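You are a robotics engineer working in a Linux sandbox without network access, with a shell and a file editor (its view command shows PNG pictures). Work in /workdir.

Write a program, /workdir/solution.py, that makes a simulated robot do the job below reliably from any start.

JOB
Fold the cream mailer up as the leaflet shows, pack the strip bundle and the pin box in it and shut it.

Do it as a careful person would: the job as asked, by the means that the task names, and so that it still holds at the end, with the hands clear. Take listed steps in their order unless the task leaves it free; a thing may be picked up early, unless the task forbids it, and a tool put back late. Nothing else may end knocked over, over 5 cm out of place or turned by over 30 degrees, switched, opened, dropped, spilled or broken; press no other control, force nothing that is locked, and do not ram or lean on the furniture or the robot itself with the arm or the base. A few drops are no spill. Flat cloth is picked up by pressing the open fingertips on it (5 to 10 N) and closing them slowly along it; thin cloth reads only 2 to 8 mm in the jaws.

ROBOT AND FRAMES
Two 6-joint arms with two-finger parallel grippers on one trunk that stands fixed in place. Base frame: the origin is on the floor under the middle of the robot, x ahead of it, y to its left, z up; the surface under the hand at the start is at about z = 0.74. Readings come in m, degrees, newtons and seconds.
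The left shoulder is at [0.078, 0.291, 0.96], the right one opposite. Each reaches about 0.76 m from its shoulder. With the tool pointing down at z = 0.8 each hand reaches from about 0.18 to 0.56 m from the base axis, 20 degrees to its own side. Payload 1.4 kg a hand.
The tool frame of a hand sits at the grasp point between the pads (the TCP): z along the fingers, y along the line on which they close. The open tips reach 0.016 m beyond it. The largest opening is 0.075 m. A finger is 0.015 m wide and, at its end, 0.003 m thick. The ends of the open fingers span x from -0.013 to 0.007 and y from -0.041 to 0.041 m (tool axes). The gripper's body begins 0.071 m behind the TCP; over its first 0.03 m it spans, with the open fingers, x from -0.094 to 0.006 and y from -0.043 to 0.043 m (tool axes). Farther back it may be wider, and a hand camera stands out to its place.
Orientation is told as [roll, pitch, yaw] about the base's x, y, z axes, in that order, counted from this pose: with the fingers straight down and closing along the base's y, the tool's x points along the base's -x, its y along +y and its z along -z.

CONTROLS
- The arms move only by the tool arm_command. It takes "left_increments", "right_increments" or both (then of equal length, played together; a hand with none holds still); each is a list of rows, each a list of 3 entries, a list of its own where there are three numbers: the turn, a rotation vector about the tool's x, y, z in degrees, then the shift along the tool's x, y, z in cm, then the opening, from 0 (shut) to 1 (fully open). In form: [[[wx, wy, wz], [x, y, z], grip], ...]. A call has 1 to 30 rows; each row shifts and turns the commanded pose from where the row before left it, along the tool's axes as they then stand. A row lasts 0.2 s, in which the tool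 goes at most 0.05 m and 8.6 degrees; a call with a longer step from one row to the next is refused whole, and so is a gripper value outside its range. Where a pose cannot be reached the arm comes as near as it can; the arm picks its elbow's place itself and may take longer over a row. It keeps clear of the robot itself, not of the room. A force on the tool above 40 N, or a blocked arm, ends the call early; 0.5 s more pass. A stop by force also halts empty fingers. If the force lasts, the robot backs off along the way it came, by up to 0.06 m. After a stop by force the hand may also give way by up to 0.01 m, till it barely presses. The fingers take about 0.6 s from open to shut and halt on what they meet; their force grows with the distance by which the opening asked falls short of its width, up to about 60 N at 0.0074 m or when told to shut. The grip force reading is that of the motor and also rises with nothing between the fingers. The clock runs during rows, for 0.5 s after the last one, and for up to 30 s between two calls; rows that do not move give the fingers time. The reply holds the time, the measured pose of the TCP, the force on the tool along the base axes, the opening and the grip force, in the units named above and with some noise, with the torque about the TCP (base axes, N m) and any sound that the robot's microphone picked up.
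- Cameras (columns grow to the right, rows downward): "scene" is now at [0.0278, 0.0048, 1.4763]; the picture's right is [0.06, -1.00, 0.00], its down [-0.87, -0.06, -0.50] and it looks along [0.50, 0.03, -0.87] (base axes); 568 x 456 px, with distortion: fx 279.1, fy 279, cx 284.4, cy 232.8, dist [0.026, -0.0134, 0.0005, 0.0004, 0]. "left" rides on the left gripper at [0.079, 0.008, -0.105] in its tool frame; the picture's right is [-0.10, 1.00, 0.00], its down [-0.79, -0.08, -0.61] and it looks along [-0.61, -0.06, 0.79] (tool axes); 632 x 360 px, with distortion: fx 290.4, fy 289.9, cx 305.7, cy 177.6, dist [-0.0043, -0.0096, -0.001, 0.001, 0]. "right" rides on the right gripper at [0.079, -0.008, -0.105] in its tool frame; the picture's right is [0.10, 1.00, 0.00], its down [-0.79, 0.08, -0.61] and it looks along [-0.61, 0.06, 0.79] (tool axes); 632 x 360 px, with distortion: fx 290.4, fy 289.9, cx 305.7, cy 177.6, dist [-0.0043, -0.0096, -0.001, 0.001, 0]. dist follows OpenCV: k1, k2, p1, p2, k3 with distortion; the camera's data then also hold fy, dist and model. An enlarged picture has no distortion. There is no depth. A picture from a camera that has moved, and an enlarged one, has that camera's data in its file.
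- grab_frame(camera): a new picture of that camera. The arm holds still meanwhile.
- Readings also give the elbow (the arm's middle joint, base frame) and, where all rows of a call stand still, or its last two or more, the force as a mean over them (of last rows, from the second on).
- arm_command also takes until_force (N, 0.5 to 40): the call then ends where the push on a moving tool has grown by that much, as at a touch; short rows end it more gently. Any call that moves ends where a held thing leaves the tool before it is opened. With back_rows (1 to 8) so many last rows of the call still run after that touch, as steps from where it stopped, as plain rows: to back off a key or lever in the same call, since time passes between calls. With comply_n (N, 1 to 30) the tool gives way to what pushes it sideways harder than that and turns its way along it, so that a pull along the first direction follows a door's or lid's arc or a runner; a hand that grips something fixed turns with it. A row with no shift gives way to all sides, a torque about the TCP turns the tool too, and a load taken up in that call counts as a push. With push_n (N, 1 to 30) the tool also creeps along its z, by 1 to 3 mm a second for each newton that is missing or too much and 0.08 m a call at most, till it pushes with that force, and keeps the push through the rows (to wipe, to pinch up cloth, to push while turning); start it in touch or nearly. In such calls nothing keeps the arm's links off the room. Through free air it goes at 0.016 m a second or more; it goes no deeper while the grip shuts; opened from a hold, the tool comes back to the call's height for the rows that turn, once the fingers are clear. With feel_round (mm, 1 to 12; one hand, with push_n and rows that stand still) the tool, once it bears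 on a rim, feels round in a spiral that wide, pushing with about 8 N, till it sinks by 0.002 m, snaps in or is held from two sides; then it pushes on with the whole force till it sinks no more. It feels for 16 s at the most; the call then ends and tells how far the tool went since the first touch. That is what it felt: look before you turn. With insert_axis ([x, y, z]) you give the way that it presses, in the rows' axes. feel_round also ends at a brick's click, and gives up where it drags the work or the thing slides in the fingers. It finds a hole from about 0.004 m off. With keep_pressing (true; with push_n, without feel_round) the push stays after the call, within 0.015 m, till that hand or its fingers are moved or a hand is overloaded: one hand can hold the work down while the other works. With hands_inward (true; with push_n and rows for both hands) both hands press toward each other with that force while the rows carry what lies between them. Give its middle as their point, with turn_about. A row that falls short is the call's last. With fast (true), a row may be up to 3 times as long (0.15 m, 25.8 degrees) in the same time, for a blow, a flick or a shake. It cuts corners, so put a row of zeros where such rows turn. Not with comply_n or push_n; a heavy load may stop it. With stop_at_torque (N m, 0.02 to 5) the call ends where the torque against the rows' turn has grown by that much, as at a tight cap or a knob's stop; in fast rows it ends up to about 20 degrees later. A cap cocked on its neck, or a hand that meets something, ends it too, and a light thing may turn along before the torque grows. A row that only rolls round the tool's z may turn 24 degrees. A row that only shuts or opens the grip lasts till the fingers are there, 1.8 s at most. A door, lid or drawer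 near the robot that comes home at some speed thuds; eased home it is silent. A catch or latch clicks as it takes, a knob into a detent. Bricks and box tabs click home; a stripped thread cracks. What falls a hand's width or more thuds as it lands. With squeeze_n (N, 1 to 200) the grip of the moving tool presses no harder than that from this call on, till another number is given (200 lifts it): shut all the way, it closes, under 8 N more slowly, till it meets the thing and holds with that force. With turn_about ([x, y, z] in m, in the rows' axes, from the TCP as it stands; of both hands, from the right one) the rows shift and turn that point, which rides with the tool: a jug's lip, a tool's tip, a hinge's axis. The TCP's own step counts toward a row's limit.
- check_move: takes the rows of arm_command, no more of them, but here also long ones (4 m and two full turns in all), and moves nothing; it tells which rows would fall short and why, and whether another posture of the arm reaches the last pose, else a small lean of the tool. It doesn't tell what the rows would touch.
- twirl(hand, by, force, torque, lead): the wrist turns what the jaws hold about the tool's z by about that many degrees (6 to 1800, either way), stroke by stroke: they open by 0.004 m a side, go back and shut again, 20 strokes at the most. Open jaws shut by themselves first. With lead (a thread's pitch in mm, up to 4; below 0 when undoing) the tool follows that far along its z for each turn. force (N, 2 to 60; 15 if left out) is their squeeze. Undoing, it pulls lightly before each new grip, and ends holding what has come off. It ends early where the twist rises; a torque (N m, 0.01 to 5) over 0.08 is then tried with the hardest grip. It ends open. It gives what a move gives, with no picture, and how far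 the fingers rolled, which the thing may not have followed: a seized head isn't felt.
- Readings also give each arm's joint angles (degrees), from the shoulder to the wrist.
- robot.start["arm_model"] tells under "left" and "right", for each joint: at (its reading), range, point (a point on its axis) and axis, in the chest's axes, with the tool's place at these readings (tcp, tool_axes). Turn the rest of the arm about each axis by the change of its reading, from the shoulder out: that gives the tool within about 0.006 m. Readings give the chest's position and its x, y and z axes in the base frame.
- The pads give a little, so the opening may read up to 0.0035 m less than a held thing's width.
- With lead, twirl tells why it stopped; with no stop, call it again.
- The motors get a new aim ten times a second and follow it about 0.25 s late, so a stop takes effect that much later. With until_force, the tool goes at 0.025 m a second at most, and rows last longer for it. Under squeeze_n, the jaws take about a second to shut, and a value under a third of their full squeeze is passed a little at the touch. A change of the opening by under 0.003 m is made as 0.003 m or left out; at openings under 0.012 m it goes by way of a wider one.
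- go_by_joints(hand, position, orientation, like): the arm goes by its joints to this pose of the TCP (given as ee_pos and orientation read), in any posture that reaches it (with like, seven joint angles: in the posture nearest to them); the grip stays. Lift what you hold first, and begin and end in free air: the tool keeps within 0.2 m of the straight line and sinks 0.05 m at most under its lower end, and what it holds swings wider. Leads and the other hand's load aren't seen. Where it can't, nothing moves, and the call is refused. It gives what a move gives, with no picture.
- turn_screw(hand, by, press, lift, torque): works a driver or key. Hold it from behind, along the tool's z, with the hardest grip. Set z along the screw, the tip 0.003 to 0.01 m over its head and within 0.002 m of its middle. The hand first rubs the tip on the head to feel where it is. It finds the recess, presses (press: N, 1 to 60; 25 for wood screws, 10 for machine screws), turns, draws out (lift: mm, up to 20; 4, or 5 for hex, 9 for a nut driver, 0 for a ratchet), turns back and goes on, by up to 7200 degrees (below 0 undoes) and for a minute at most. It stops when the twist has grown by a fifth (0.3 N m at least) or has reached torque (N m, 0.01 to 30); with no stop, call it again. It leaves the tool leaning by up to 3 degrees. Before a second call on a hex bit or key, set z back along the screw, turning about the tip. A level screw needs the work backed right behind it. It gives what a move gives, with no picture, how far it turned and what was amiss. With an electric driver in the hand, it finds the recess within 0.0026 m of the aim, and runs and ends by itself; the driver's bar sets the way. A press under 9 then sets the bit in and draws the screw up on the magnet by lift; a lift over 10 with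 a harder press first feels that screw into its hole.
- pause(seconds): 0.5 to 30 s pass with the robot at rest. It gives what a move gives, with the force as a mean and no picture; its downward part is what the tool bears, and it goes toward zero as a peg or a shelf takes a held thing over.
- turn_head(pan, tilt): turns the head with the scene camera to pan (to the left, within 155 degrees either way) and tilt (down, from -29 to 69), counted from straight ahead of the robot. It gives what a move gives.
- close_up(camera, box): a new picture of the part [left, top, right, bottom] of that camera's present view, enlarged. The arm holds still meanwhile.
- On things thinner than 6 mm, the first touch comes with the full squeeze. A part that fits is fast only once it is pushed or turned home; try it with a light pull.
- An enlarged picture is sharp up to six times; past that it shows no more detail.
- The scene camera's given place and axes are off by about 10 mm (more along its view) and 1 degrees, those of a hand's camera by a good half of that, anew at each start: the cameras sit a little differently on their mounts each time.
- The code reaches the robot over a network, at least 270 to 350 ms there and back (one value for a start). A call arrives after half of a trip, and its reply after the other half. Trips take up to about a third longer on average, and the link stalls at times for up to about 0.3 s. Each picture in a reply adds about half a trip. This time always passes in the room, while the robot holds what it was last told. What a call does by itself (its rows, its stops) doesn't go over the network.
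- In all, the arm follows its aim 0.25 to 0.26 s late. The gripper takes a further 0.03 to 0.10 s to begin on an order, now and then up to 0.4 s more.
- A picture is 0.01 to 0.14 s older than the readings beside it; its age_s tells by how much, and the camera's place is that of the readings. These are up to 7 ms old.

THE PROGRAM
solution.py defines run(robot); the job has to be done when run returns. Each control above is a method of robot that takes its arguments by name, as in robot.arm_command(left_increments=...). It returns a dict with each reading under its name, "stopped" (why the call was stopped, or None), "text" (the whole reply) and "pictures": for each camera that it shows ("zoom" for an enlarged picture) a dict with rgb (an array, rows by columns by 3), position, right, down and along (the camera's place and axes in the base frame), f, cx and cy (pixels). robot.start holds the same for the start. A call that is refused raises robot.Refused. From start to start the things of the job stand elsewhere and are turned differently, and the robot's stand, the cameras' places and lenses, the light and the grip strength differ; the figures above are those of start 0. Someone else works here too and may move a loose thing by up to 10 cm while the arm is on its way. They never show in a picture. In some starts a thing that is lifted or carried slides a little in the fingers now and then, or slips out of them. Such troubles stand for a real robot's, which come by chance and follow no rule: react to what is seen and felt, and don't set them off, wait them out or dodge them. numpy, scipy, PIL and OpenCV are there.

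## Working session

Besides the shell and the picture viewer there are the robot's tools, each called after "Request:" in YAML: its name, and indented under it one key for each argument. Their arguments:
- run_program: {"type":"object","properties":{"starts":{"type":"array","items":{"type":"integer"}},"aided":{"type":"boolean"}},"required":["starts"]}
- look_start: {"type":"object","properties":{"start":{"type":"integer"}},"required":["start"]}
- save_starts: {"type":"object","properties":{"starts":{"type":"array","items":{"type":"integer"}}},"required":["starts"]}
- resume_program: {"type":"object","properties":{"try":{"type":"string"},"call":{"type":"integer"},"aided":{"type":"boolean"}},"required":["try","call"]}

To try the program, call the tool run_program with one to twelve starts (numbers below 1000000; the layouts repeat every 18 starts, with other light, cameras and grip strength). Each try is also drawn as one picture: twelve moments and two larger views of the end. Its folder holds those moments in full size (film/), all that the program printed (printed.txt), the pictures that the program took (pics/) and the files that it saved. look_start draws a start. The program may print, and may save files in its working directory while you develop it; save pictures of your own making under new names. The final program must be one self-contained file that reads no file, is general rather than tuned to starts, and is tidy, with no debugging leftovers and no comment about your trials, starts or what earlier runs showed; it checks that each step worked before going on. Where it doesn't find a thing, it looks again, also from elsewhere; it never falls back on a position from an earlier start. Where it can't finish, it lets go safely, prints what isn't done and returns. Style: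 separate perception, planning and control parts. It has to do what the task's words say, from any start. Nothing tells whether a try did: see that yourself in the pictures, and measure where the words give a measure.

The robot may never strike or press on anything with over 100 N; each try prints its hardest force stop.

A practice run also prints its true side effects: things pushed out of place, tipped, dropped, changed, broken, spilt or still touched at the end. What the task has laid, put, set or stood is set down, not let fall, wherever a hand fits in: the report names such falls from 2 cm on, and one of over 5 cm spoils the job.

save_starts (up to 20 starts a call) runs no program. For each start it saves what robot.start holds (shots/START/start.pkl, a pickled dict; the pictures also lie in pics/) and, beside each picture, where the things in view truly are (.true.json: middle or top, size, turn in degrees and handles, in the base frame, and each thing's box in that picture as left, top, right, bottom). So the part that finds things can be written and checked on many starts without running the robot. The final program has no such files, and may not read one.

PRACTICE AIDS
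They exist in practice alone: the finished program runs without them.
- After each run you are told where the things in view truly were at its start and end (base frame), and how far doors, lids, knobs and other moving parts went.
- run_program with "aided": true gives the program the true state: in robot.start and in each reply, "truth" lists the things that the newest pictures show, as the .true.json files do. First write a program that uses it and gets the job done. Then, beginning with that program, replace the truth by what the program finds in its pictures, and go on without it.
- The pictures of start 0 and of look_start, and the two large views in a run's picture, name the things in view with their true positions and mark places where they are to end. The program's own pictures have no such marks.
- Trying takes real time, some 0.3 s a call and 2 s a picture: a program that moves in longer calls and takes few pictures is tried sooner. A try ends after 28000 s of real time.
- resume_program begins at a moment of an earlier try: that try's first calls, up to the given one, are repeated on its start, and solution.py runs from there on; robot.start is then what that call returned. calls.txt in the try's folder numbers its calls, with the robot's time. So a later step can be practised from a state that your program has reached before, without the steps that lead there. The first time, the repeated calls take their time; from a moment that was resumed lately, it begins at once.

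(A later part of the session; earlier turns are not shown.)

```bash
cd /workdir; cat src/d_steps.py src/d_where.py
```

```text
# ================================================================ planning: the folds, in the mailer's frame
FRONT_CREASE, BACK_CREASE = mm(0, -56.5), mm(0, 56.5)


def fingertip(side, width):
    """The tip of one finger (side: +1 or -1 along the tool's y)."""
    return TIP + Y * side * (width / 2 + 0.001)


# Where a flat wall is pinched: the side of the floor it is on, x along its crease (mm), and how far its edge lies from the crease.
WALL_PINCHES = {'front': (-1, -35, 0.0585), 'back': (1, -109, 0.056)}


def wall_pinch(wall, tilt, width, force, asked):
    """One fingertip bears on the board just inside a wall's crease; the other stands beyond the wall's edge."""
    side, x, _ = WALL_PINCHES[wall]
    at = fingertip(-side, width)
    T = tool_at(turn(side * X, tilt) @ tool_axes(-Z, -X), mm(x, side * 50.5, 1.5), at)
    return Stop(T, asked, -(0.2 * side * Y + Z) * force, at)


def front_fork(front, width=0.0, push=np.zeros(3), steeper=0.0):
    """The jaws astride the front wall, which stands at an angle; the tool may be steeper than the wall."""
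    grip = tool_at(turn(Z, -24) @ tool_axes(Y, -X), mm(-50, -80))
    return Stop(swung(-X, front, FRONT_CREASE) @ swung(-X, steeper, mm(0, -97)) @ grip, width, push)


def front_reach(front, steepness, shut=False):
    """The jaws that take the front wall, with the tool no flatter than some angle; as they shut they bring the wall to it."""
    steeper = max(0, steepness - front)
    return front_fork(front + steeper) if shut else front_fork(front, 0.03 + 0.0006 * steeper, steeper=steeper)


def lid_fork(back, width=0.0, push=np.zeros(3), steeper=0.0, out=0.0):
    """The jaws astride the lid's left corner, with lid and back wall in line; or drawn out past its edge by some way."""
    R = turn(Z, 22) @ tool_axes(-Y, -X)
    grip = tool_at(turn(X, steeper) @ R, mm(-68, 205) + level(145) * out)
    return Stop(swung(X, back, BACK_CREASE) @ grip, width, push)


def lid_reach(rest, out):
    """The open jaws on their way to a lid that rests low; the tool stays steeper than the lid to clear the table."""
    steeper = max(0, 48 - rest)
    return moved(lid_fork(rest, 0.055, steeper=steeper, out=out), -Z * 0.0004 * steeper)


def lid_bend(back):
    """The grip on the lid while it folds the back wall; far over, it pushes near the crease so as not to bend the lid."""
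    stop = lid_fork(back, push=-Z * np.interp(back, (80, 120, 135, 155), (2.5, 4, 4.5, 7)))
    near_crease = Mailer(np.eye(4), {'back': back}).at(-68, np.interp(back, (125, 150), (205, 140)), 0, 'back')
    return stop._replace(at=carried(inverse(stop.T), near_crease))


def mirrored(stops, side):
    """Stops laid out for the mailer's right side (+1), for either side."""
    flip, swap = np.diag([side, 1, 1, 1.0]), np.diag([1, side, 1, 1.0])
    return [Stop(flip @ stop.T @ swap, stop.width, stop.push * [side, 1, 1], stop.at * [1, side, 1]) for stop in stops]


def from_side(tilt, lean, spin=0):
    """The tool's turn when it comes from the right (tilt) and from the front (lean); spin takes its camera from the front to the right."""
    return turn(Y, tilt) @ turn(X, lean) @ turn(Z, spin) @ tool_axes(-Z, -Y)


def surface(parts, step=0.002):
    """Points along all lines between the corners of convex parts."""
    return np.vstack([np.linspace(a, b, 2 + int(np.linalg.norm(b - a) / step)) for part in parts
                      for i, a in enumerate(part) for b in part[:i]])


FINGERS = surface([hand_parts(0.0)[k] for k in (0, 1, 4, 5)])


def bearing_on(box, panel, R, x, y, gap=0.0):
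    """The shut hand, turned so, with its tip behind a point (mm) of a panel and just touching the panel's outer face."""
    F = box.frames()[panel]
    T = tool_at(R, carried(F, mm(x, y)))
    points = carried(inverse(F) @ T, FINGERS)
    depth = points[in_polygon(points[:, :2], SHAPE.outline[panel]), 2].max()
    return Stop(shifted(T, -F[:3, 2] * (depth + HALF + gap)), 0.0)


# For each flap that is swept round: where it is pushed (mm on the blank) and how hard (N), and the tool's
# tilt, lean and spin with the flap at 0, 90 and 156 degrees. The left ones are given as their mirror images.
SWEEPS = {'ear_b': ((128, 73), 1.4, (40, 18, -40), (42, 26, -34), (45, 37, -35)),
          'ear_f': ((128, -80), 1.4, (31, 3, 20), (49, 18, -16), (43, 1, -46)),
          'wing+': ((121, 180), 2.6, (62, -3, 65), (73, 0, 58), (71, 38, 64)),
          'wing-': ((121, 192), 2.6, (21, 16, -90), (36, 18, -88), (58, 15, -107))}


def flap_sweep(angles, flap, side, start, end):
    """An ear or a wing pushed round from one angle to another: the way up to it, and the sweep."""
    point, force, *turns = SWEEPS.get(flap) or SWEEPS[sided(flap, side)]

    def stop(angle, gap=0.0):
        R = from_side(*(np.interp(angle, (0, 90, 156), values) for values in zip(*turns)))
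        box = Mailer(np.eye(4), {**angles, flap + '+': angle})
        push = box.frames()[flap + '+'][:3, 2] * force * np.interp(angle - start, (0, 20, 150), (0, 0.7, 1))
        return bearing_on(box, flap + '+', R, *point, gap)._replace(push=push * (end > start))

    way = [backed(stop(start, 0.012), 0.04), stop(start, 0.012)]
    return mirrored(way, side), mirrored([stop(a) for a in np.linspace(start, end, 2 + int(abs(end - start) / 7))], side)


def wing_push(back, gap=0.0):
    """The shut hand behind the right wing, to push the lid and the back wall upright."""
    return bearing_on(Mailer(np.eye(4), {'back': back}), 'wing+', from_side(85, 12, 25), 110, 160, gap)


def tipped(stop, side, angle):
    """The stop of a hand that holds the mailer and tips it, so that one side comes off the table."""
    return Stop(swung(-side * Y, angle, mm(-93 * side, 0)) @ stop.T, 0.0)


# A side wall's way up and over: the leading fingertip's x, y and z (mm), the tool's tilt, the opening (mm), and the push along x and z (N).
SHOVEL = [(258, -62, 63, 45, 4, 0, 0), (205, -28, 10, 45, 4, 0, 0)]
SIDE_UP = [(196, -24, 30, 48, 4, -0.3, 1), (182, -18, 52, 52, 4, -0.7, 1.3), (164, -12, 74, 52, 4, -1, 1.2), (142, -12, 90, 50, 4, -1.3, 0.8),
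           (120, -12, 99, 50, 4, -1.5, 0.4), (99, -12, 102, 50, 14, -1.5, 0)]
SIDE_OVER = [(80, -12, 99, 50, 42, -2, -0.5), (66, -12, 91, 48, 62, -2, -1.7), (56, -12, 80, 38, 58, -1.5, -2.7), (51, -12, 66, 26, 52, -0.5, -3.3),
             (50, -12, 52, 18, 50, 0.5, -3.5), (54, -12, 38, 11, 45, 0.5, -3.5), (63, -12, 26, 4, 35, 0, -3), (76, -12, 20, 0, 21, 0, -3)]
# Where a flap that was rolled before has sprung back, the open jaws come astride it and push it upright.
SIDE_AGAIN = [(130, -12, 122, 45, 68, 0, 0), (100, -12, 88, 45, 68, 0, 0), (72, -12, 90, 48, 62, -2, 0)] + SIDE_OVER[2:]


def side_stop(x, y, z, tilt, opening, push_x, push_z):
    width = opening * MM
    return Stop(tool_at(from_side(tilt, 25), mm(x, y, z), TIP + Y * width / 2), width, np.array([push_x, 0, push_z]))


def side_pinch(width=0.0, push=np.zeros(3), height=20, rock=0.0):
    """The jaws astride the right double wall; rocked inward, they drag its inner half down."""
    return Stop(swung(-Y, rock, mm(90, 0, 40)) @ tool_at(from_side(0, 25), mm(90, -12, height)), width, push)


def standing(lid, tuck):
    """The mailer with its walls up, at the origin."""
    return Mailer(np.eye(4), {**LOCKED, 'lid': lid, 'tuck': tuck})


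def tuck_fork(side, lid, tuck, width=0.0, push=np.zeros(3)):
    """The jaws of the right (+1) or the left hand astride the tuck flap."""
    x, slant = (50, -55) if side > 0 else (-45, 20)
    return Stop(standing(lid, tuck).frames()['tuck'] @ tool_at(turn(Z, slant) @ tool_axes(-Y, X), mm(x, 255)), width, push)


def lid_tool(pitch):
    return turn(X, pitch) @ turn(Y, -20) @ tool_axes(-Z, X)


def ridge_pinch(lid, tuck, gap, force):
    """The jaws over the ridge between lid and tuck flap: one fingertip on the flap, the other finger a gap (mm) behind the lid."""
    box, R = standing(lid, tuck), lid_tool(np.interp(lid, (10, 69), (0, 44)))
    face, on_tuck = box.frames()['lid'], box.at(-15, 258, -1.5, 'tuck')
    width = (carried(inverse(face), on_tuck)[2] + HALF + gap * MM) / abs(R[:, 1] @ face[:3, 2])
    at = TIP + mm(-5, 0) + Y * width / 2
    return Stop(tool_at(R, on_tuck, at), width, -force * Z, at)


def lid_down(lid, tuck):
    """The jaws come down over that ridge, fold the tuck flap far in by closing, and lower the lid with it."""
    first = ridge_pinch(lid, tuck, 16, 0)
    folding = [ridge_pinch(lid + more, max(tuck, fold), gap, force) for more, fold, gap, force in ((2, 70, 12, 2), (5, 90, 6, 4), (8, 108, 0, 5))]
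    return [backed(first, 0.025), first] + folding + [ridge_pinch(low, 122, 0, force) for low, force in np.linspace((min(lid + 10, 69), 5), (69, 3), 5)]


# Then the rear fingertip alone presses the lid home: its fold, the tool's pitch, the opening (mm) and the push down (N).
LID_HOME = [(69, 40, 44, 2), (70, 25, 50, 2), (72, 10, 54, 2), (80, 5, 62, 3), (90, 0, 62, 5), (90, 0, 62, 9)]


def lid_press(lid, pitch, opening, force):
    at = fingertip(-1, opening * MM) + mm(-5, 0)
    return Stop(tool_at(lid_tool(pitch), standing(lid, 90).at(-15, 195, -2, 'lid'), at), opening * MM, -force * Z, at)


# The panels by which the flat blank may be slid: x and y (mm), the camera's side (degrees), and the panel's radius (mm).
SLIDING_PANELS = [(123, 0, 0, 65), (-123, 0, 0, 65), (187, 0, 0, 60), (-187, 0, 0, 60), (0, -84, 90, 95), (0, 86, 90, 95), (0, 251, 90, 80), (0, 0, 0, 110)]


def sliding(x, y, spin):
    """Both open fingertips on the flat blank."""
    return Stop(tool_at(upright(level(spin)), mm(x, y, 1.5)), 0.072)


def slide_stops(way, grip, force):
    """The stops, in the base frame, that press on the blank and slide it along a way; each pushes ahead against the table's friction."""
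    poses = way @ grip.T
    ahead = [Stop(T, grip.width, force * (0.35 * unit(step) - Z)) for T, step in zip(poses[1:], np.diff(poses[:, :3, 3], axis=0) + 1e-9)]
    return [Stop(poses[0], grip.width, -share * force * Z) for share in (0.3, 0.6, 1)] + ahead + [Stop(poses[-1], grip.width, -0.4 * force * Z)]


# Where each item goes across the mailer's floor (mm), and how far it is rocked to keep the hand off the walls (degrees).
PACKING = {'strip bundle': (31, 22), 'pin box': (-19, -15)}
OVER_WALL = 0.072


def item_grip(tilt):
    """The tool in the frame of an item that it holds, leaning along it."""
    return tool_at(turn(Y, tilt) @ upright(X), mm(4, 0, -3), TIP + X * 0.006)


def packed(name, tilt, height=0.0, width=0.0, push=np.zeros(3)):
    """The hand with an item that stands on one long edge in its place, or some way above it."""
    (y, rock), (_, half_width, half_height) = PACKING[name], np.array(ITEMS[name]) / 2
    T = swung(X, rock, mm(0, y - half_width * np.sign(rock), 1.5)) @ pose(np.eye(3), mm(0, y, 1.5 + half_height))
    return Stop(shifted(T @ item_grip(tilt), Z * height), width, push)


# ================================================================ planning: where the mailer is worked on, and its way there
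FLOOR = block((-93, 93), (-56, 56), (0,))

# A piece of work: the mailer's best spot (x, y, yaw) and how little that matters, its creases, the points of it
# that have to lie on the table, and the hands' stops ({side: stops}).
Work = namedtuple('Work', 'wish slack angles bearing stops')


def finished(*sides):
    return {**LOCKED, **{sided(name, side): angle for name, angle in ROLLED.items() for side in sides}}


def course(rows, side):
    return mirrored([side_stop(*row) for row in rows], side)


def sweep_stops(flap, side):
    way, stops = flap_sweep(LOCKED, flap, side, 0, 158)
    return way + stops[::6] + stops[-1:]


def anchor(side):
    """The other hand's grip while a side is worked on."""
    return front_fork(90) if side > 0 else side_pinch()


def wall_work():
    pinches = [wall_pinch(wall, tilt, 0.065, 0, 0.065) for wall in WALL_PINCHES for tilt in (-3, 30, 58)]
    return Work((0.45, 0.2, -12), (0.04, 0.05, 8), {}, np.r_[FLOOR, [mm(-112, 50)]], {-1: pinches + [lid_reach(25, 0.055), lid_fork(48)]})


def bend_work():
    forks = [lid_fork(back) for back in (48, 90, 135, 156)] + [lid_fork(90, out=0.06), backed(front_reach(45, 65), 0.06), front_fork(90)]
    return Work((0.45, 0.2, -12), (0.04, 0.05, 8), {'front': 45, 'back': 48}, FLOOR, {-1: forks})


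def ear_work(side):
    stops = sweep_stops('ear_b', side) + sweep_stops('ear_f', side) + course(SHOVEL + SIDE_UP[:2], side)
    if side > 0:
        return Work((0.385, 0.25, -80), (0.01, 0.015, 2), LOCKED, FLOOR, {1: stops + [wing_push(66, 0.012), wing_push(95)], -1: [tipped(anchor(1), 1, 3)]})
    return Work((0.415, 0.2, -95), (0.01, 0.015, 2), finished(1), FLOOR, {-1: stops, 1: [anchor(-1)]})


def roll_work(side):
    stops = course(SIDE_UP[2:] + SIDE_OVER + SIDE_AGAIN[:2], side) + mirrored([side_pinch(), backed(side_pinch(), 0.065), side_pinch(rock=16)], side)
    if side > 0:
        return Work((0.385, 0.24, -80), (0.01, 0.015, 2), {**LOCKED, 'outer+': 45}, FLOOR, {1: stops, -1: [anchor(1), backed(anchor(1), 0.06)]})
    return Work((0.415, 0.2, -95), (0.01, 0.015, 2), {**finished(1), 'outer-': 45}, FLOOR, {-1: stops, 1: [anchor(-1)]})


def pack_work(tilts):
    stops = [packed(name, tilt, height) for name, tilt in tilts.items() for height in (0, OVER_WALL + 0.02)]
    return Work((0.385, 0.145, -98), (0.02, 0.03, 4), finished(1, -1), FLOOR, {1: stops, -1: mirrored([side_pinch()], -1)})


def lid_work():
    forks = lambda side: [tuck_fork(side, 0, 48), backed(tuck_fork(side, 0, 48), 0.045)]
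    right = forks(1) + [tuck_fork(1, 0, 0), backed(tuck_fork(1, 0, 0), 0.045), tuck_fork(1, -13, 105)] + sweep_stops('wing', 1)
    shutting = lid_down(0, 48)[::2] + [lid_press(*row) for row in LID_HOME[::2]]
    left = forks(-1) + sweep_stops('wing', -1) + shutting + mirrored([side_pinch()], -1)
    return Work((0.42, 0.2, -100), (0.01, 0.015, 2), finished(1, -1), FLOOR, {1: right, -1: left})


def resting(spots):
    """The mailer's poses for spots on the table (x, y, yaw)."""
    return standing_at(*np.moveaxis(spots, -1, 0), TABLE + HALF)


def lookouts(arm, thing, room, count, scatter=0.0):
    """Tool poses, as unlike each other as may be, from which a hand's camera looks at a thing, or at points scattered round it."""
    out = unit((thing - arm.base) * [1, 1, 0])
    draws = np.random.default_rng(0).uniform((-40, -20, -85, 0.19, -scatter, -scatter), (40, 45, 85, 0.27, scatter, scatter), (800, 6))
    R = turn(out, draws[:, 0]) @ turn(np.cross(Z, out), -draws[:, 1]) @ turn(Z, draws[:, 2]) @ upright(-out)
    sight = R @ arm.mount[:3, 2]
    T = tool_at(R, thing + draws[:, 4:] @ np.eye(3)[:2] - sight * draws[:, 3:4], arm.mount[:3, 3])
    q, spare = arm.solve(T)
    good = np.flatnonzero((spare > 8) & (sight[:, 2] < -0.55) & (room.gaps(arm, q, OPEN) > 0.035))
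    chosen = list(good[np.argsort(sight[good, 2] - draws[good, 3] + 0.002 * np.abs(draws[good, 2]))[:1]])
    while 0 < len(chosen) < min(count, len(good)):
        chosen.append(good[cdist(q[good] * [1, 1, 1, 1, 1, 0.5], q[chosen] * [1, 1, 1, 1, 1, 0.5]).min(1).argmax()])
    return T[chosen[:1] + sorted(chosen[1:], key=lambda k: q[k, 5])]


class Planner:
    """Finds places for the mailer where the arms reach and nothing is in the way, and ways to slide it there."""

    def __init__(self, arms, around):
        self.arms, self.around = arms, around

    def strain(self, work):
        """A function that tells for an array of spots how far the margins of a work fall short there."""
        points = np.vstack(Mailer(np.eye(4), work.angles).slabs())[::2]

        def at(spots):
            T = resting(spots)
            cloud = carried(T, points)
            margins = [self.around.clearance(cloud).min(-1) / MM, (cloud[..., 0].min(-1) - 0.13) / MM,
                       (carried(T, work.bearing)[..., 0].min(-1) - self.around.front) / MM + 5]
            for side, stops in work.stops.items():
                margins.append(self.arms[side].leeway(T[..., None, :, :] @ np.array([stop.T for stop in stops]), self.around).min(-1) + 4)
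            return np.sum(np.maximum(0, 12 - np.array(margins)) ** 2, 0)
        return at

    def cost(self, work):
        strain = self.strain(work)
        return lambda spots: strain(spots) + np.sum(((spots - work.wish) / work.slack) ** 2, -1)

    def place(self, work):
        """The best pose for a work, and its cost."""
        cost = self.cost(work)
        spot = least(cost, work.wish, np.minimum(np.multiply(work.slack, 4), (0.07, 0.1, 20)))
        return resting(spot), cost(spot)

    def better_place(self, work, T, margin):
        """The best pose for a work. None if a pose that the mailer has is as good, within a margin."""
        best, cost = self.place(work)
        if apart(T, best) > 0.008 and self.cost(work)(spot_of(T)) > cost + margin:
            return best

    def way(self, mailer, goal, stops, step=0.012):
        """Poses that take the mailer from where it is to a goal by the least strained way, with the hands at these stops ({side: stops})."""
        ends = np.array([spot_of(mailer.T), spot_of(goal)])
        ends[1, 2] = ends[0, 2] + wrapped(ends[1, 2] - ends[0, 2])
        cell, room, metric = np.array((0.012, 0.012, 4)), np.array((0.08, 0.14, 16)), (1, 1, 0.0026)
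        grid = lattice(*[np.arange(*limits) for limits in zip(ends.min(0) - room, ends.max(0) + room, cell)])
        strain = self.strain(Work(None, None, mailer.angles, FLOOR[:1] * 0, stops))
        spots, toll = grid.reshape(-1, 3), np.ravel([strain(plane) for plane in grid]) + 40
        tree = cKDTree(spots / cell)
        a, b = tree.query_pairs(1.8, output_type='ndarray').T
        links = csr_matrix(((toll[a] + toll[b]) * np.linalg.norm((spots[a] - spots[b]) * metric, axis=1), (a, b)), (len(spots),) * 2)
        first, last = tree.query(ends / cell)[1]
        onward, way = shortest_path(links, directed=False, indices=last, return_predecessors=True)[1], [first]
        while way[-1] != last:
            way.append(onward[way[-1]])
        way = np.vstack([ends[0], spots[way[1:-1]], ends[1]])
        for _ in range(3):
            way[1:-1] = (way[:-2] + way[1:-1] + way[2:]) / 3
        gone = np.r_[0, np.cumsum(np.linalg.norm(np.diff(way, axis=0) * metric, axis=1))]
        marks = np.linspace(0, gone[-1], 2 + int(gone[-1] / step))
        return resting(np.stack([np.interp(marks, gone, values) for values in way.T], -1))

    def front_steepness(self, mailer):
        """How steep the left hand has to be at least to get at the front wall."""
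        def merit(steepness):
            stop = front_reach(mailer.angles['front'], steepness)
            return min(8, self.arms[-1].leeway(mailer.T @ np.array([stop.T, backed(stop, 0.06).T]), self.around).min()) - 0.01 * steepness
        return max((0, 55, 60, 65, 70, 75, 80), key=merit)

    def pick(self, item):
        """The item's pose, seen from the end that the right hand best comes from, and the tool's tilt; the more tilt, the farther it reaches."""
        def merit(choice):
            T = choice[0] @ item_grip(choice[1])
            spare = self.arms[1].leeway(np.array([T, shifted(T, Z * OVER_WALL)]), self.around, low=False).min()
            return 8 * min(spare - 8, 0) + 0.1 * min(spare, 40) + choice[1]
        return max(((item @ pose(turn(Z, end), 0), tilt) for end in (0, 180) for tilt in (34, 26, 18, 10, 0)), key=merit)

    def slide_grip(self, mailer, way):
        """Where the left hand's fingertips best stand to slide the blank along a way: on a flat panel that has to shift more than to turn."""
        cloud, hand = Mailer(np.eye(4), mailer.angles).cloud(), hand_balls(OPEN)
        raised = cKDTree(np.r_[cloud[cloud[:, 2] > 0.012], [Z]])

        def merit(choice):
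            grip, radius = choice
            T = way @ grip.T
            over_table = (carried(T, [Y * 0.04, -Y * 0.04])[..., 0].min() - self.around.front) / MM
            spare = min(self.arms[-1].leeway(np.r_[T, [shifted(T[0], 0.04 * Z)]], self.around, width=OPEN).min(), over_table,
                        (raised.query(carried(grip.T, hand[:, :3]))[0] - hand[:, 3]).min() / MM)
            twisting = radius * MM * math.radians(angle_between(T[0], T[-1])) / (np.linalg.norm(T[0, :3, 3] - T[-1, :3, 3]) + 0.01)
            return min(spare - 6, 0) + 0.01 * min(spare, 30) - 3 * twisting
        return max(((sliding(x, y, spin + end), radius) for x, y, spin, radius in SLIDING_PANELS for end in (0, 180, -30, 30, 150, 210)), key=merit)[0]
```

```bash
cd /workdir; cat src/e_arm.py src/d_plan.py
```

```text
# ================================================================ control

JOINTS = [0, 1, 3, 4, 5, 6]                                # the readings that belong to real joints
GAIN = np.array([80.0, 80, 80, 10, 10, 10])                # N m per radian of lag
FRICTION = np.array([0.4, 0.85, 0.55, 0.65, 0.55, 0.5])    # degrees by which a joint trails its command
PLATFORM = (0.16, 0.86)                                    # the robot's own platform reaches so far ahead and so high
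LEEWAY = 8                                                 # mm or degrees by which a stop may lie out of reach
PLAY = np.array([0.155, 0, 0, 0, 0, 0])                    # degrees by which a link trails its motor


class Chain:
    """An arm's joints as the robot describes them."""

    def __init__(self, model, chest):
        self.zero = np.array(model['at'])[JOINTS]
        self.limits = np.array(model['range'])[JOINTS]
        self.points = np.array(model['point'])[JOINTS] + chest
        self.axes = np.array([unit(model['axis'][j]) for j in JOINTS])
        U, _, V = np.linalg.svd(np.array(model['tool_axes']).T)
        self.tool = pose(U @ V, np.array(model['tcp']) + chest)
        tool, points, axes = self.place(np.array([0, 0, 90, 90, 90, 0.0]))
        wrist = np.r_[points[5, :2], points[4, 2]]
        forearm = points[3] - points[2]
        self.root = np.r_[points[0, :2], points[1, 2]]
        self.wrist = carried(inverse(tool), wrist)
        self.links = [points[1, 0] - points[0, 0], points[2, 2] - points[1, 2], np.linalg.norm(forearm), points[3, 2] - wrist[2]]
        self.crank = math.atan2(forearm[2], forearm[0])
        self.sense = np.sign([axes[0, 2], 1, 1, 1, axes[4, 0], axes[5, 2]])

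    def place(self, q):
        """For one posture or an array of them: the tool pose, a point on each joint's axis, and the axes."""
        T, points, axes = np.broadcast_to(np.eye(4), q.shape[:-1] + (4, 4)), [], []
        for k, (point, axis) in enumerate(zip(self.points, self.axes)):
            points.append(T[..., :3, :3] @ point + T[..., :3, 3])
            axes.append(T[..., :3, :3] @ axis)
            T = T @ swung(axis, q[..., k] - self.zero[k], point)
        return T @ self.tool, np.stack(points, -2), np.stack(axes, -2)

    def solve(self, T, offset):
        """Readings for tool poses (one or an array), and the degrees to spare: below 0 out of reach."""
        R = T[..., :3, :3]
        wrist = T[..., :3, 3] + R @ self.wrist - self.root
        yaw = np.arctan2(wrist[..., 1], wrist[..., 0])
        out = np.stack([np.cos(yaw), np.sin(yaw), 0 * yaw], -1)
        along, aside = np.sum(R[..., 2] * out, -1), np.sum(R[..., 2] * np.cross(Z, out), -1)
        pitch = np.arctan2(along, -R[..., 2, 2])
        normal = out * np.cos(pitch)[..., None] + Z * np.sin(pitch)[..., None]
        roll = np.arctan2(np.sum(R[..., 1] * normal, -1), -np.sum(R[..., 0] * normal, -1))
        r = np.hypot(wrist[..., 0], wrist[..., 1]) - self.links[0] - self.links[3] * np.sin(pitch)
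        h = wrist[..., 2] + self.links[3] * np.cos(pitch)
        upper, fore, d = self.links[1], self.links[2], np.hypot(r, h)
        cosine = (d * d - upper ** 2 - fore ** 2) / (2 * upper * fore)
        bend = np.arccos(np.clip(cosine, -1, 1))
        shoulder = np.arctan2(r, h) - np.arctan2(fore * np.sin(bend), upper + fore * np.cos(bend))
        elbow = bend + self.crank
        q = np.degrees(np.stack([yaw, shoulder, elbow, -pitch - shoulder - elbow, np.arcsin(np.clip(aside, -1, 1)), -roll], -1))
        q = q * self.sense + [0, 0, 0, 180, 90, 0] - offset
        spare = np.minimum(q - self.limits[:, 0], self.limits[:, 1] - q).min(-1)
        return q, np.minimum(spare, (upper + fore - d) / MM - 4)


class Link:
    """The robot, with its latest readings."""

    def __init__(self, robot):
        self.robot, self.reading, self.arms, self.clicks = robot, robot.start, [], 0

    def call(self, name, **arguments):
        try:
            reply = getattr(self.robot, name)(**arguments)
        except self.robot.Refused as refusal:
            raise Trouble(f'{name} was refused: {refusal}') from refusal
        if 'left_ee_pos' in reply:
            self.reading = reply
        self.clicks += ''.join(re.findall(r'heard:.*', reply['text'])).count('click')
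        return reply

    def drive(self, orders, **options):
        """Plays commanded postures and openings ({arm: (postures, openings)}, of equal length) in as few calls as may be."""
        goals = {arm: arm.chain.place(np.clip(postures, *arm.chain.limits.T))[0] for arm, (postures, _) in orders.items()}
        widths = {arm: openings for arm, (_, openings) in orders.items()}
        done, total = 0, len(next(iter(goals.values())))
        while done < total:
            rows, sources = {arm: [] for arm in goals}, []
            for i in range(done, total):
                count = math.ceil(max(max(1, np.linalg.norm(goal[i, :3, 3] - arm.aim[:3, 3]) / 0.048,
                                          angle_between(arm.aim, goal[i]) / 8.3) for arm, goal in goals.items()))
                if len(sources) + count > 30:
                    break
                sources += [i] * count
                for arm, goal in goals.items():
                    arm.width = float(np.clip(widths[arm][i], 0, OPEN))
                    for T in [between(arm.aim, goal[i], (k + 1) / count) for k in range(count)]:
                        D, arm.aim = inverse(arm.aim) @ T, T
                        rows[arm].append([np.degrees(turn_vector(D[:3, :3])).tolist(), (100 * D[:3, 3]).tolist(), arm.width / OPEN])
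            reply = self.call('arm_command', **{f'{arm.side}_increments': rows[arm] for arm in goals}, **options)
            stopped, done = reply['stopped'] or '', sources[-1] + 1
            shortfalls = re.findall(r'short by ([\d.]+) m and ([\d.]+) degrees', reply['text'])
            if 'left the tool' in stopped:
                # A stop sets what is commanded of both arms to where they are; both take up their orders again.
                row = re.search(r'row (\d+)', stopped)
                done = sources[int(row.group(1)) - 1] if row else done - 1
                for arm in self.arms:
                    goals.setdefault(arm, np.tile(arm.aim, (total, 1, 1)))
                    widths.setdefault(arm, [arm.width] * total)
                    arm.aim, arm.adrift = arm.chain.place(arm.read('joint angles')[JOINTS])[0], True
            elif stopped or any(float(far) > 0.008 or float(turned) > 6 for far, turned in shortfalls):
                for arm in self.arms if stopped else goals:
                    arm.take_up()
                    arm.adrift = True
                raise Trouble(f'the arm was stopped: {stopped or "out of reach"}')
            elif shortfalls:
                for arm in goals:
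                    arm.adrift = True


class Arm:
    """One arm, moved in true coordinates: the errors of its readings, its friction and its give are allowed for."""

    def __init__(self, link, side):
        self.link, self.side = link, side
        link.arms.append(self)
        start = link.reading
        self.chain = Chain(start['arm_model'][side], np.array(start['chest position']))
        self.base = self.chain.points[0] * [1, 1, 0]
        self.offset, self.stand, self.lead = np.zeros(6), np.eye(4), np.zeros(6)
        self.mount = inverse(self.pose()) @ View(start['pictures'][side]).told
        self.width = float(self.read('width'))
        self.adrift, self.load = False, np.zeros((0, 4))
        self.take_up()

    def read(self, name):
        return np.array(self.link.reading[f'{self.side}_{name}'])

    def angles(self):
        return self.read('joint angles')[JOINTS] - PLAY * np.clip(self.lead / FRICTION, -1, 1)

    def pose_at(self, q):
        return self.stand @ self.chain.place(q + self.offset)[0]

    def pose(self):
        return self.pose_at(self.angles())

    def take_up(self):
        """Takes the present posture for what is wanted and commanded."""
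        self.lead = np.zeros(6)
        self.wanted = self.angles()
        self.aim = self.chain.place(self.wanted)[0]
        self.last = Stop(self.pose(), self.width)

    def regain(self):
        """After a stop the commanded pose is known only roughly; in free air it is set outright."""
        roll, pitch, yaw = Rotation.from_matrix(self.aim[:3, :3] * [-1, 1, -1]).as_euler('xyz', degrees=True)
        self.link.call('go_by_joints', hand=self.side, position=self.aim[:3, 3].tolist(), orientation=[roll, pitch, yaw],
                       like=self.read('joint angles').tolist())
        self.adrift = False

    def miss(self):
        """How far the fingertips are from where they are wanted."""
        return np.linalg.norm(carried(self.pose(), TIP) - carried(self.pose_at(self.wanted), TIP))

    def solve(self, T):
        """The readings at which the tool truly has these poses, and the degrees to spare."""
        return self.chain.solve(inverse(self.stand) @ T, self.offset)

    def give(self, q, push, at):
        """How far each joint has to be commanded past its place for the tool to exert a force."""
        T, points, axes = self.chain.place(q + self.offset)
        return np.degrees(np.cross(axes, carried(T, at) - points) @ push / GAIN)

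    def balls(self, postures, width):
        """The hand and the arm in some postures as balls (x, y, z, radius); the hand's come first."""
        T, points, _ = self.chain.place(np.atleast_2d(postures) + self.offset)
        hand = np.r_[hand_balls(width), self.load]
        limbs = [points[:, a] + s * (points[:, b] - points[:, a]) for a, b, count in ((4, 3, 2), (3, 2, 6), (2, 1, 4))
                 for s in np.arange(count) / count]
        centres = np.concatenate([carried(T, hand[:, :3]), np.stack(limbs, 1)], 1)
        radii = np.r_[hand[:, 3], np.full(len(limbs), 0.045)]
        return np.dstack([carried(self.stand, centres), np.tile(radii, (len(T), 1))])

    def off_stand(self, balls):
        """How far sets of balls keep from the robot's platform and from this arm's foot."""
        at = carried(inverse(self.stand), balls[..., :3])
        foot = np.maximum(np.linalg.norm((at - self.base)[..., :2], axis=-1) - 0.075, at[..., 2] - 1.0)
        return (np.minimum(np.maximum(at[..., 0] - PLATFORM[0], at[..., 2] - PLATFORM[1]), foot) - balls[..., 3]).min(-1)

    def leeway(self, T, around, low=True, width=0.03):
        """For an array of tool poses: the least of what the joints have to spare (degrees) and of the hand's clearances (mm)."""
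        hand = hand_balls(width)
        centres = carried(T, hand[:, :3])
        balls = np.concatenate([centres, np.broadcast_to(hand[:, 3:], centres.shape[:-1] + (1,))], -1)
        gap = np.minimum(self.off_stand(balls), (around.clearance(centres, low) - hand[:, 3]).min(-1))
        return np.minimum(self.solve(T)[1], gap / MM)

    def commands(self, postures, extras=0):
        """What to command for a run of postures: each is led by the joints' friction."""
        commands = []
        for q in postures:
            self.lead = np.clip(self.lead + 4 * (q - self.wanted), -FRICTION, FRICTION)
            self.wanted = q
            commands.append(q + self.lead)
        return np.array(commands) + extras

    def orders(self, stops):
        """The commands and openings for some stops."""
        postures, spare = self.solve(np.array([stop.T for stop in stops]))
        if spare.min() < -LEEWAY:
            raise Trouble(f'the {self.side} arm does not reach')
        gives = np.array([self.give(q, stop.push, stop.at) for q, stop in zip(postures, stops)])
        self.last = stops[-1]
        return self.commands(postures, gives), [stop.width for stop in stops]

    def follow(self, stops, **options):
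        """Runs through stops, one to a row."""
        self.link.drive({self: self.orders(stops)}, **options)

    def swing(self, postures, width):
        """Goes through postures by the joints."""
        way = [self.wanted]
        for q in postures:
            a, far = way[-1], np.linalg.norm(self.pose_at(q)[:3, 3] - self.pose_at(way[-1])[:3, 3])
            count = math.ceil(max(1, far / 0.036, np.abs(q - a).max() / 7))
            way += [a + s * (q - a) for s in np.r_[np.arange(1, count), count - 0.3, count] / count]
        self.last = Stop(self.pose_at(way[-1]), width)
        self.link.drive({self: (self.commands(way[1:]), [width] * len(way[1:]))})

    def calibrate(self, sightings):
        """Fits the joints' offsets and the arm's stand to pairs of readings and true camera poses."""
        def apply(x):
            self.offset, self.stand = 3 * x[:6], twist(x[6:] * spread((0.3, 0.3, 1.4), (18, 14, 4)), self.base + Z)

        def misfit(x):
            apply(x)
            misses = [untwist(T, self.pose_at(q) @ self.mount, carried(self.pose_at(q), TIP)) for q, T in sightings]
            return np.r_[(np.array(misses) / spread(0.25, 0.8)).ravel(), x]

        apply(least_squares(misfit, np.zeros(12), loss='soft_l1', f_scale=3).x)


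# ================================================================ planning: stops and free ways
OPEN = 0.075

# One stop on a hand's way: tool pose, opening, and the force it is to exert at a point of the tool.
Stop = namedtuple('Stop', 'T width push at', defaults=(np.zeros(3), TIP))


def line(a, b, step=0.02, degrees=6.0, least=1):
    """The stops from one stop (left out) to another."""
    count = math.ceil(max(least, np.linalg.norm(b.T[:3, 3] - a.T[:3, 3]) / step, angle_between(a.T, b.T) / degrees))
    shares = np.arange(1, count + 1) / count
    return [Stop(between(a.T, b.T, s), a.width + s * (b.width - a.width), a.push + s * (b.push - a.push), b.at) for s in shares]


def through(stops, step=0.02, degrees=6.0):
    """The stops along straight lines through some stops, the first left out."""
    return [stop for a, b in zip(stops, stops[1:]) for stop in line(a, b, step, degrees)]


def moved(stop, by):
    return stop._replace(T=shifted(stop.T, by), push=np.zeros(3))


def backed(stop, distance):
    """The stop drawn back along the fingers."""
    return moved(stop, -stop.T[:3, 2] * distance)


def placed(T, stops):
    """Stops given in a frame, in the base frame."""
    return [Stop(T @ stop.T, stop.width, T[:3, :3] @ stop.push, stop.at) for stop in stops]


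def tool_axes(along, camera):
    """The tool's turn with the fingers along one direction and the camera's side toward another."""
    z = unit(along)
    x = unit(camera - z * (camera @ z))
    return np.c_[x, np.cross(z, x), z]


def tool_at(R, place, point=TIP):
    """The tool pose that puts a point of the tool at a place."""
    return pose(R, place - R @ point)


def upright(toward):
    """The fingers straight down, with the camera's side toward a direction."""
    return tool_axes(-Z, toward * [1, 1, 0])


def hand_balls(width):
    """The gripper as balls (x, y, z, radius) in the tool frame."""
    half = width / 2 / MM
    rings = [(13, (-6, 3), 1.5, 4), (3, (-14, -6, 2), 2.5, 5), (-10, (-24, -12, 0), 4, 7), (-27, (-36, -19, -2), 8, 10),
             (-48, (-68, -47, -26, -6), 12, 14)]
    balls = [(x, side * (half + y), z, r) for z, xs, y, r in rings for x in xs for side in (1, -1)]
    balls += [(x, y * max(33, half + 10), -77, 19) for x in (-81, -56, -32, -7) for y in (-1, -0.33, 0.33, 1)]
    balls += [(-44, 0, z, 38) for z in (-115, -145, -175)] + [(85, 0, -115, 23), (52, 0, -123, 14), (22, 0, -123, 14)]
    return np.array(balls) * MM


class Room:
    """What an arm has to keep clear of: the mailer, its surroundings, the table, the other arm and the robot's own stand."""

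    def __init__(self, mailer, around, other):
        self.tree, self.around, self.other = cKDTree(mailer.cloud()), around, other.balls(other.wanted, other.width)[0]

    def gaps(self, arm, postures, width):
        balls = arm.balls(postures, width)
        centres, radii = balls[..., :3], balls[..., 3]
        to_other = (cdist(centres.reshape(-1, 3), self.other[:, :3]) - self.other[:, 3]).min(1).reshape(radii.shape)
        gaps = np.array([self.tree.query(centres, distance_upper_bound=0.12)[0] - HALF, self.around.clearance(centres),
                         centres[..., 2] - TABLE, to_other - 0.005]) - radii
        return np.minimum(gaps.min((0, 2)), arm.off_stand(balls[:, :-4]))

    def route(self, arm, goal, width):
        """Postures that lead to a goal posture with nothing touched on the way."""
        rng = np.random.default_rng(0)
        ends = [arm.wanted, goal]
        need = min(0.015, self.gaps(arm, np.array(ends), width).min() - 0.003)
        poses = []
        for T in arm.pose_at(np.array(ends)):
            down = upright(arm.base - T[:3, 3])
            poses += [shifted(T, Z * h - T[:3, 2] * back) for h, back in ((0.04, 0), (0.1, 0), (0.18, 0), (0, 0.05), (0.06, 0.08))]
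            poses += [pose(R, np.r_[T[:2, 3], z]) for R in (down, between(T, pose(down, Z), 0.5)[:3, :3]) for z in (0.93, 1.03)]
            poses += [twist(rng.normal(size=6) * spread(20, 60), T[:3, 3]) @ shifted(T, 0.1 * Z) for _ in range(15)]
        postures, spare = arm.solve(np.array(poses))
        postures = postures[spare > 3]
        nodes = np.vstack([ends, postures[self.gaps(arm, postures, width) > 0.015]]) if len(postures) else np.array(ends)
        tips = arm.pose_at(nodes)[:, :3, 3]
        steps = np.maximum(cdist(tips, tips) / 0.012, cdist(nodes, nodes, 'chebyshev') / 2.5)
        cost, clear = steps + 6, set()
        while True:
            lengths, before = shortest_path(cost, indices=0, return_predecessors=True)
            if np.isinf(lengths[1]):
                raise Trouble(f'no free way for the {arm.side} arm')
            way = [1]
            while way[0]:
                way.insert(0, before[way[0]])
            for a, b in set(zip(way, way[1:])) - clear:
                shares = np.linspace(0, 1, int(steps[a, b]) + 3)[:, None]
                near_end = np.minimum(np.where(a == 0, shares, 9), np.where(b == 1, 1 - shares, 9))[:, 0] * steps[a, b]
                if np.all(self.gaps(arm, nodes[a] + shares * (nodes[b] - nodes[a]), width) > np.minimum(0.015, need + 0.002 * near_end)):
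                    clear.add((a, b))
                else:
                    cost[a, b] = np.inf
            if set(zip(way, way[1:])) <= clear:
                return nodes[way[1:]]
```

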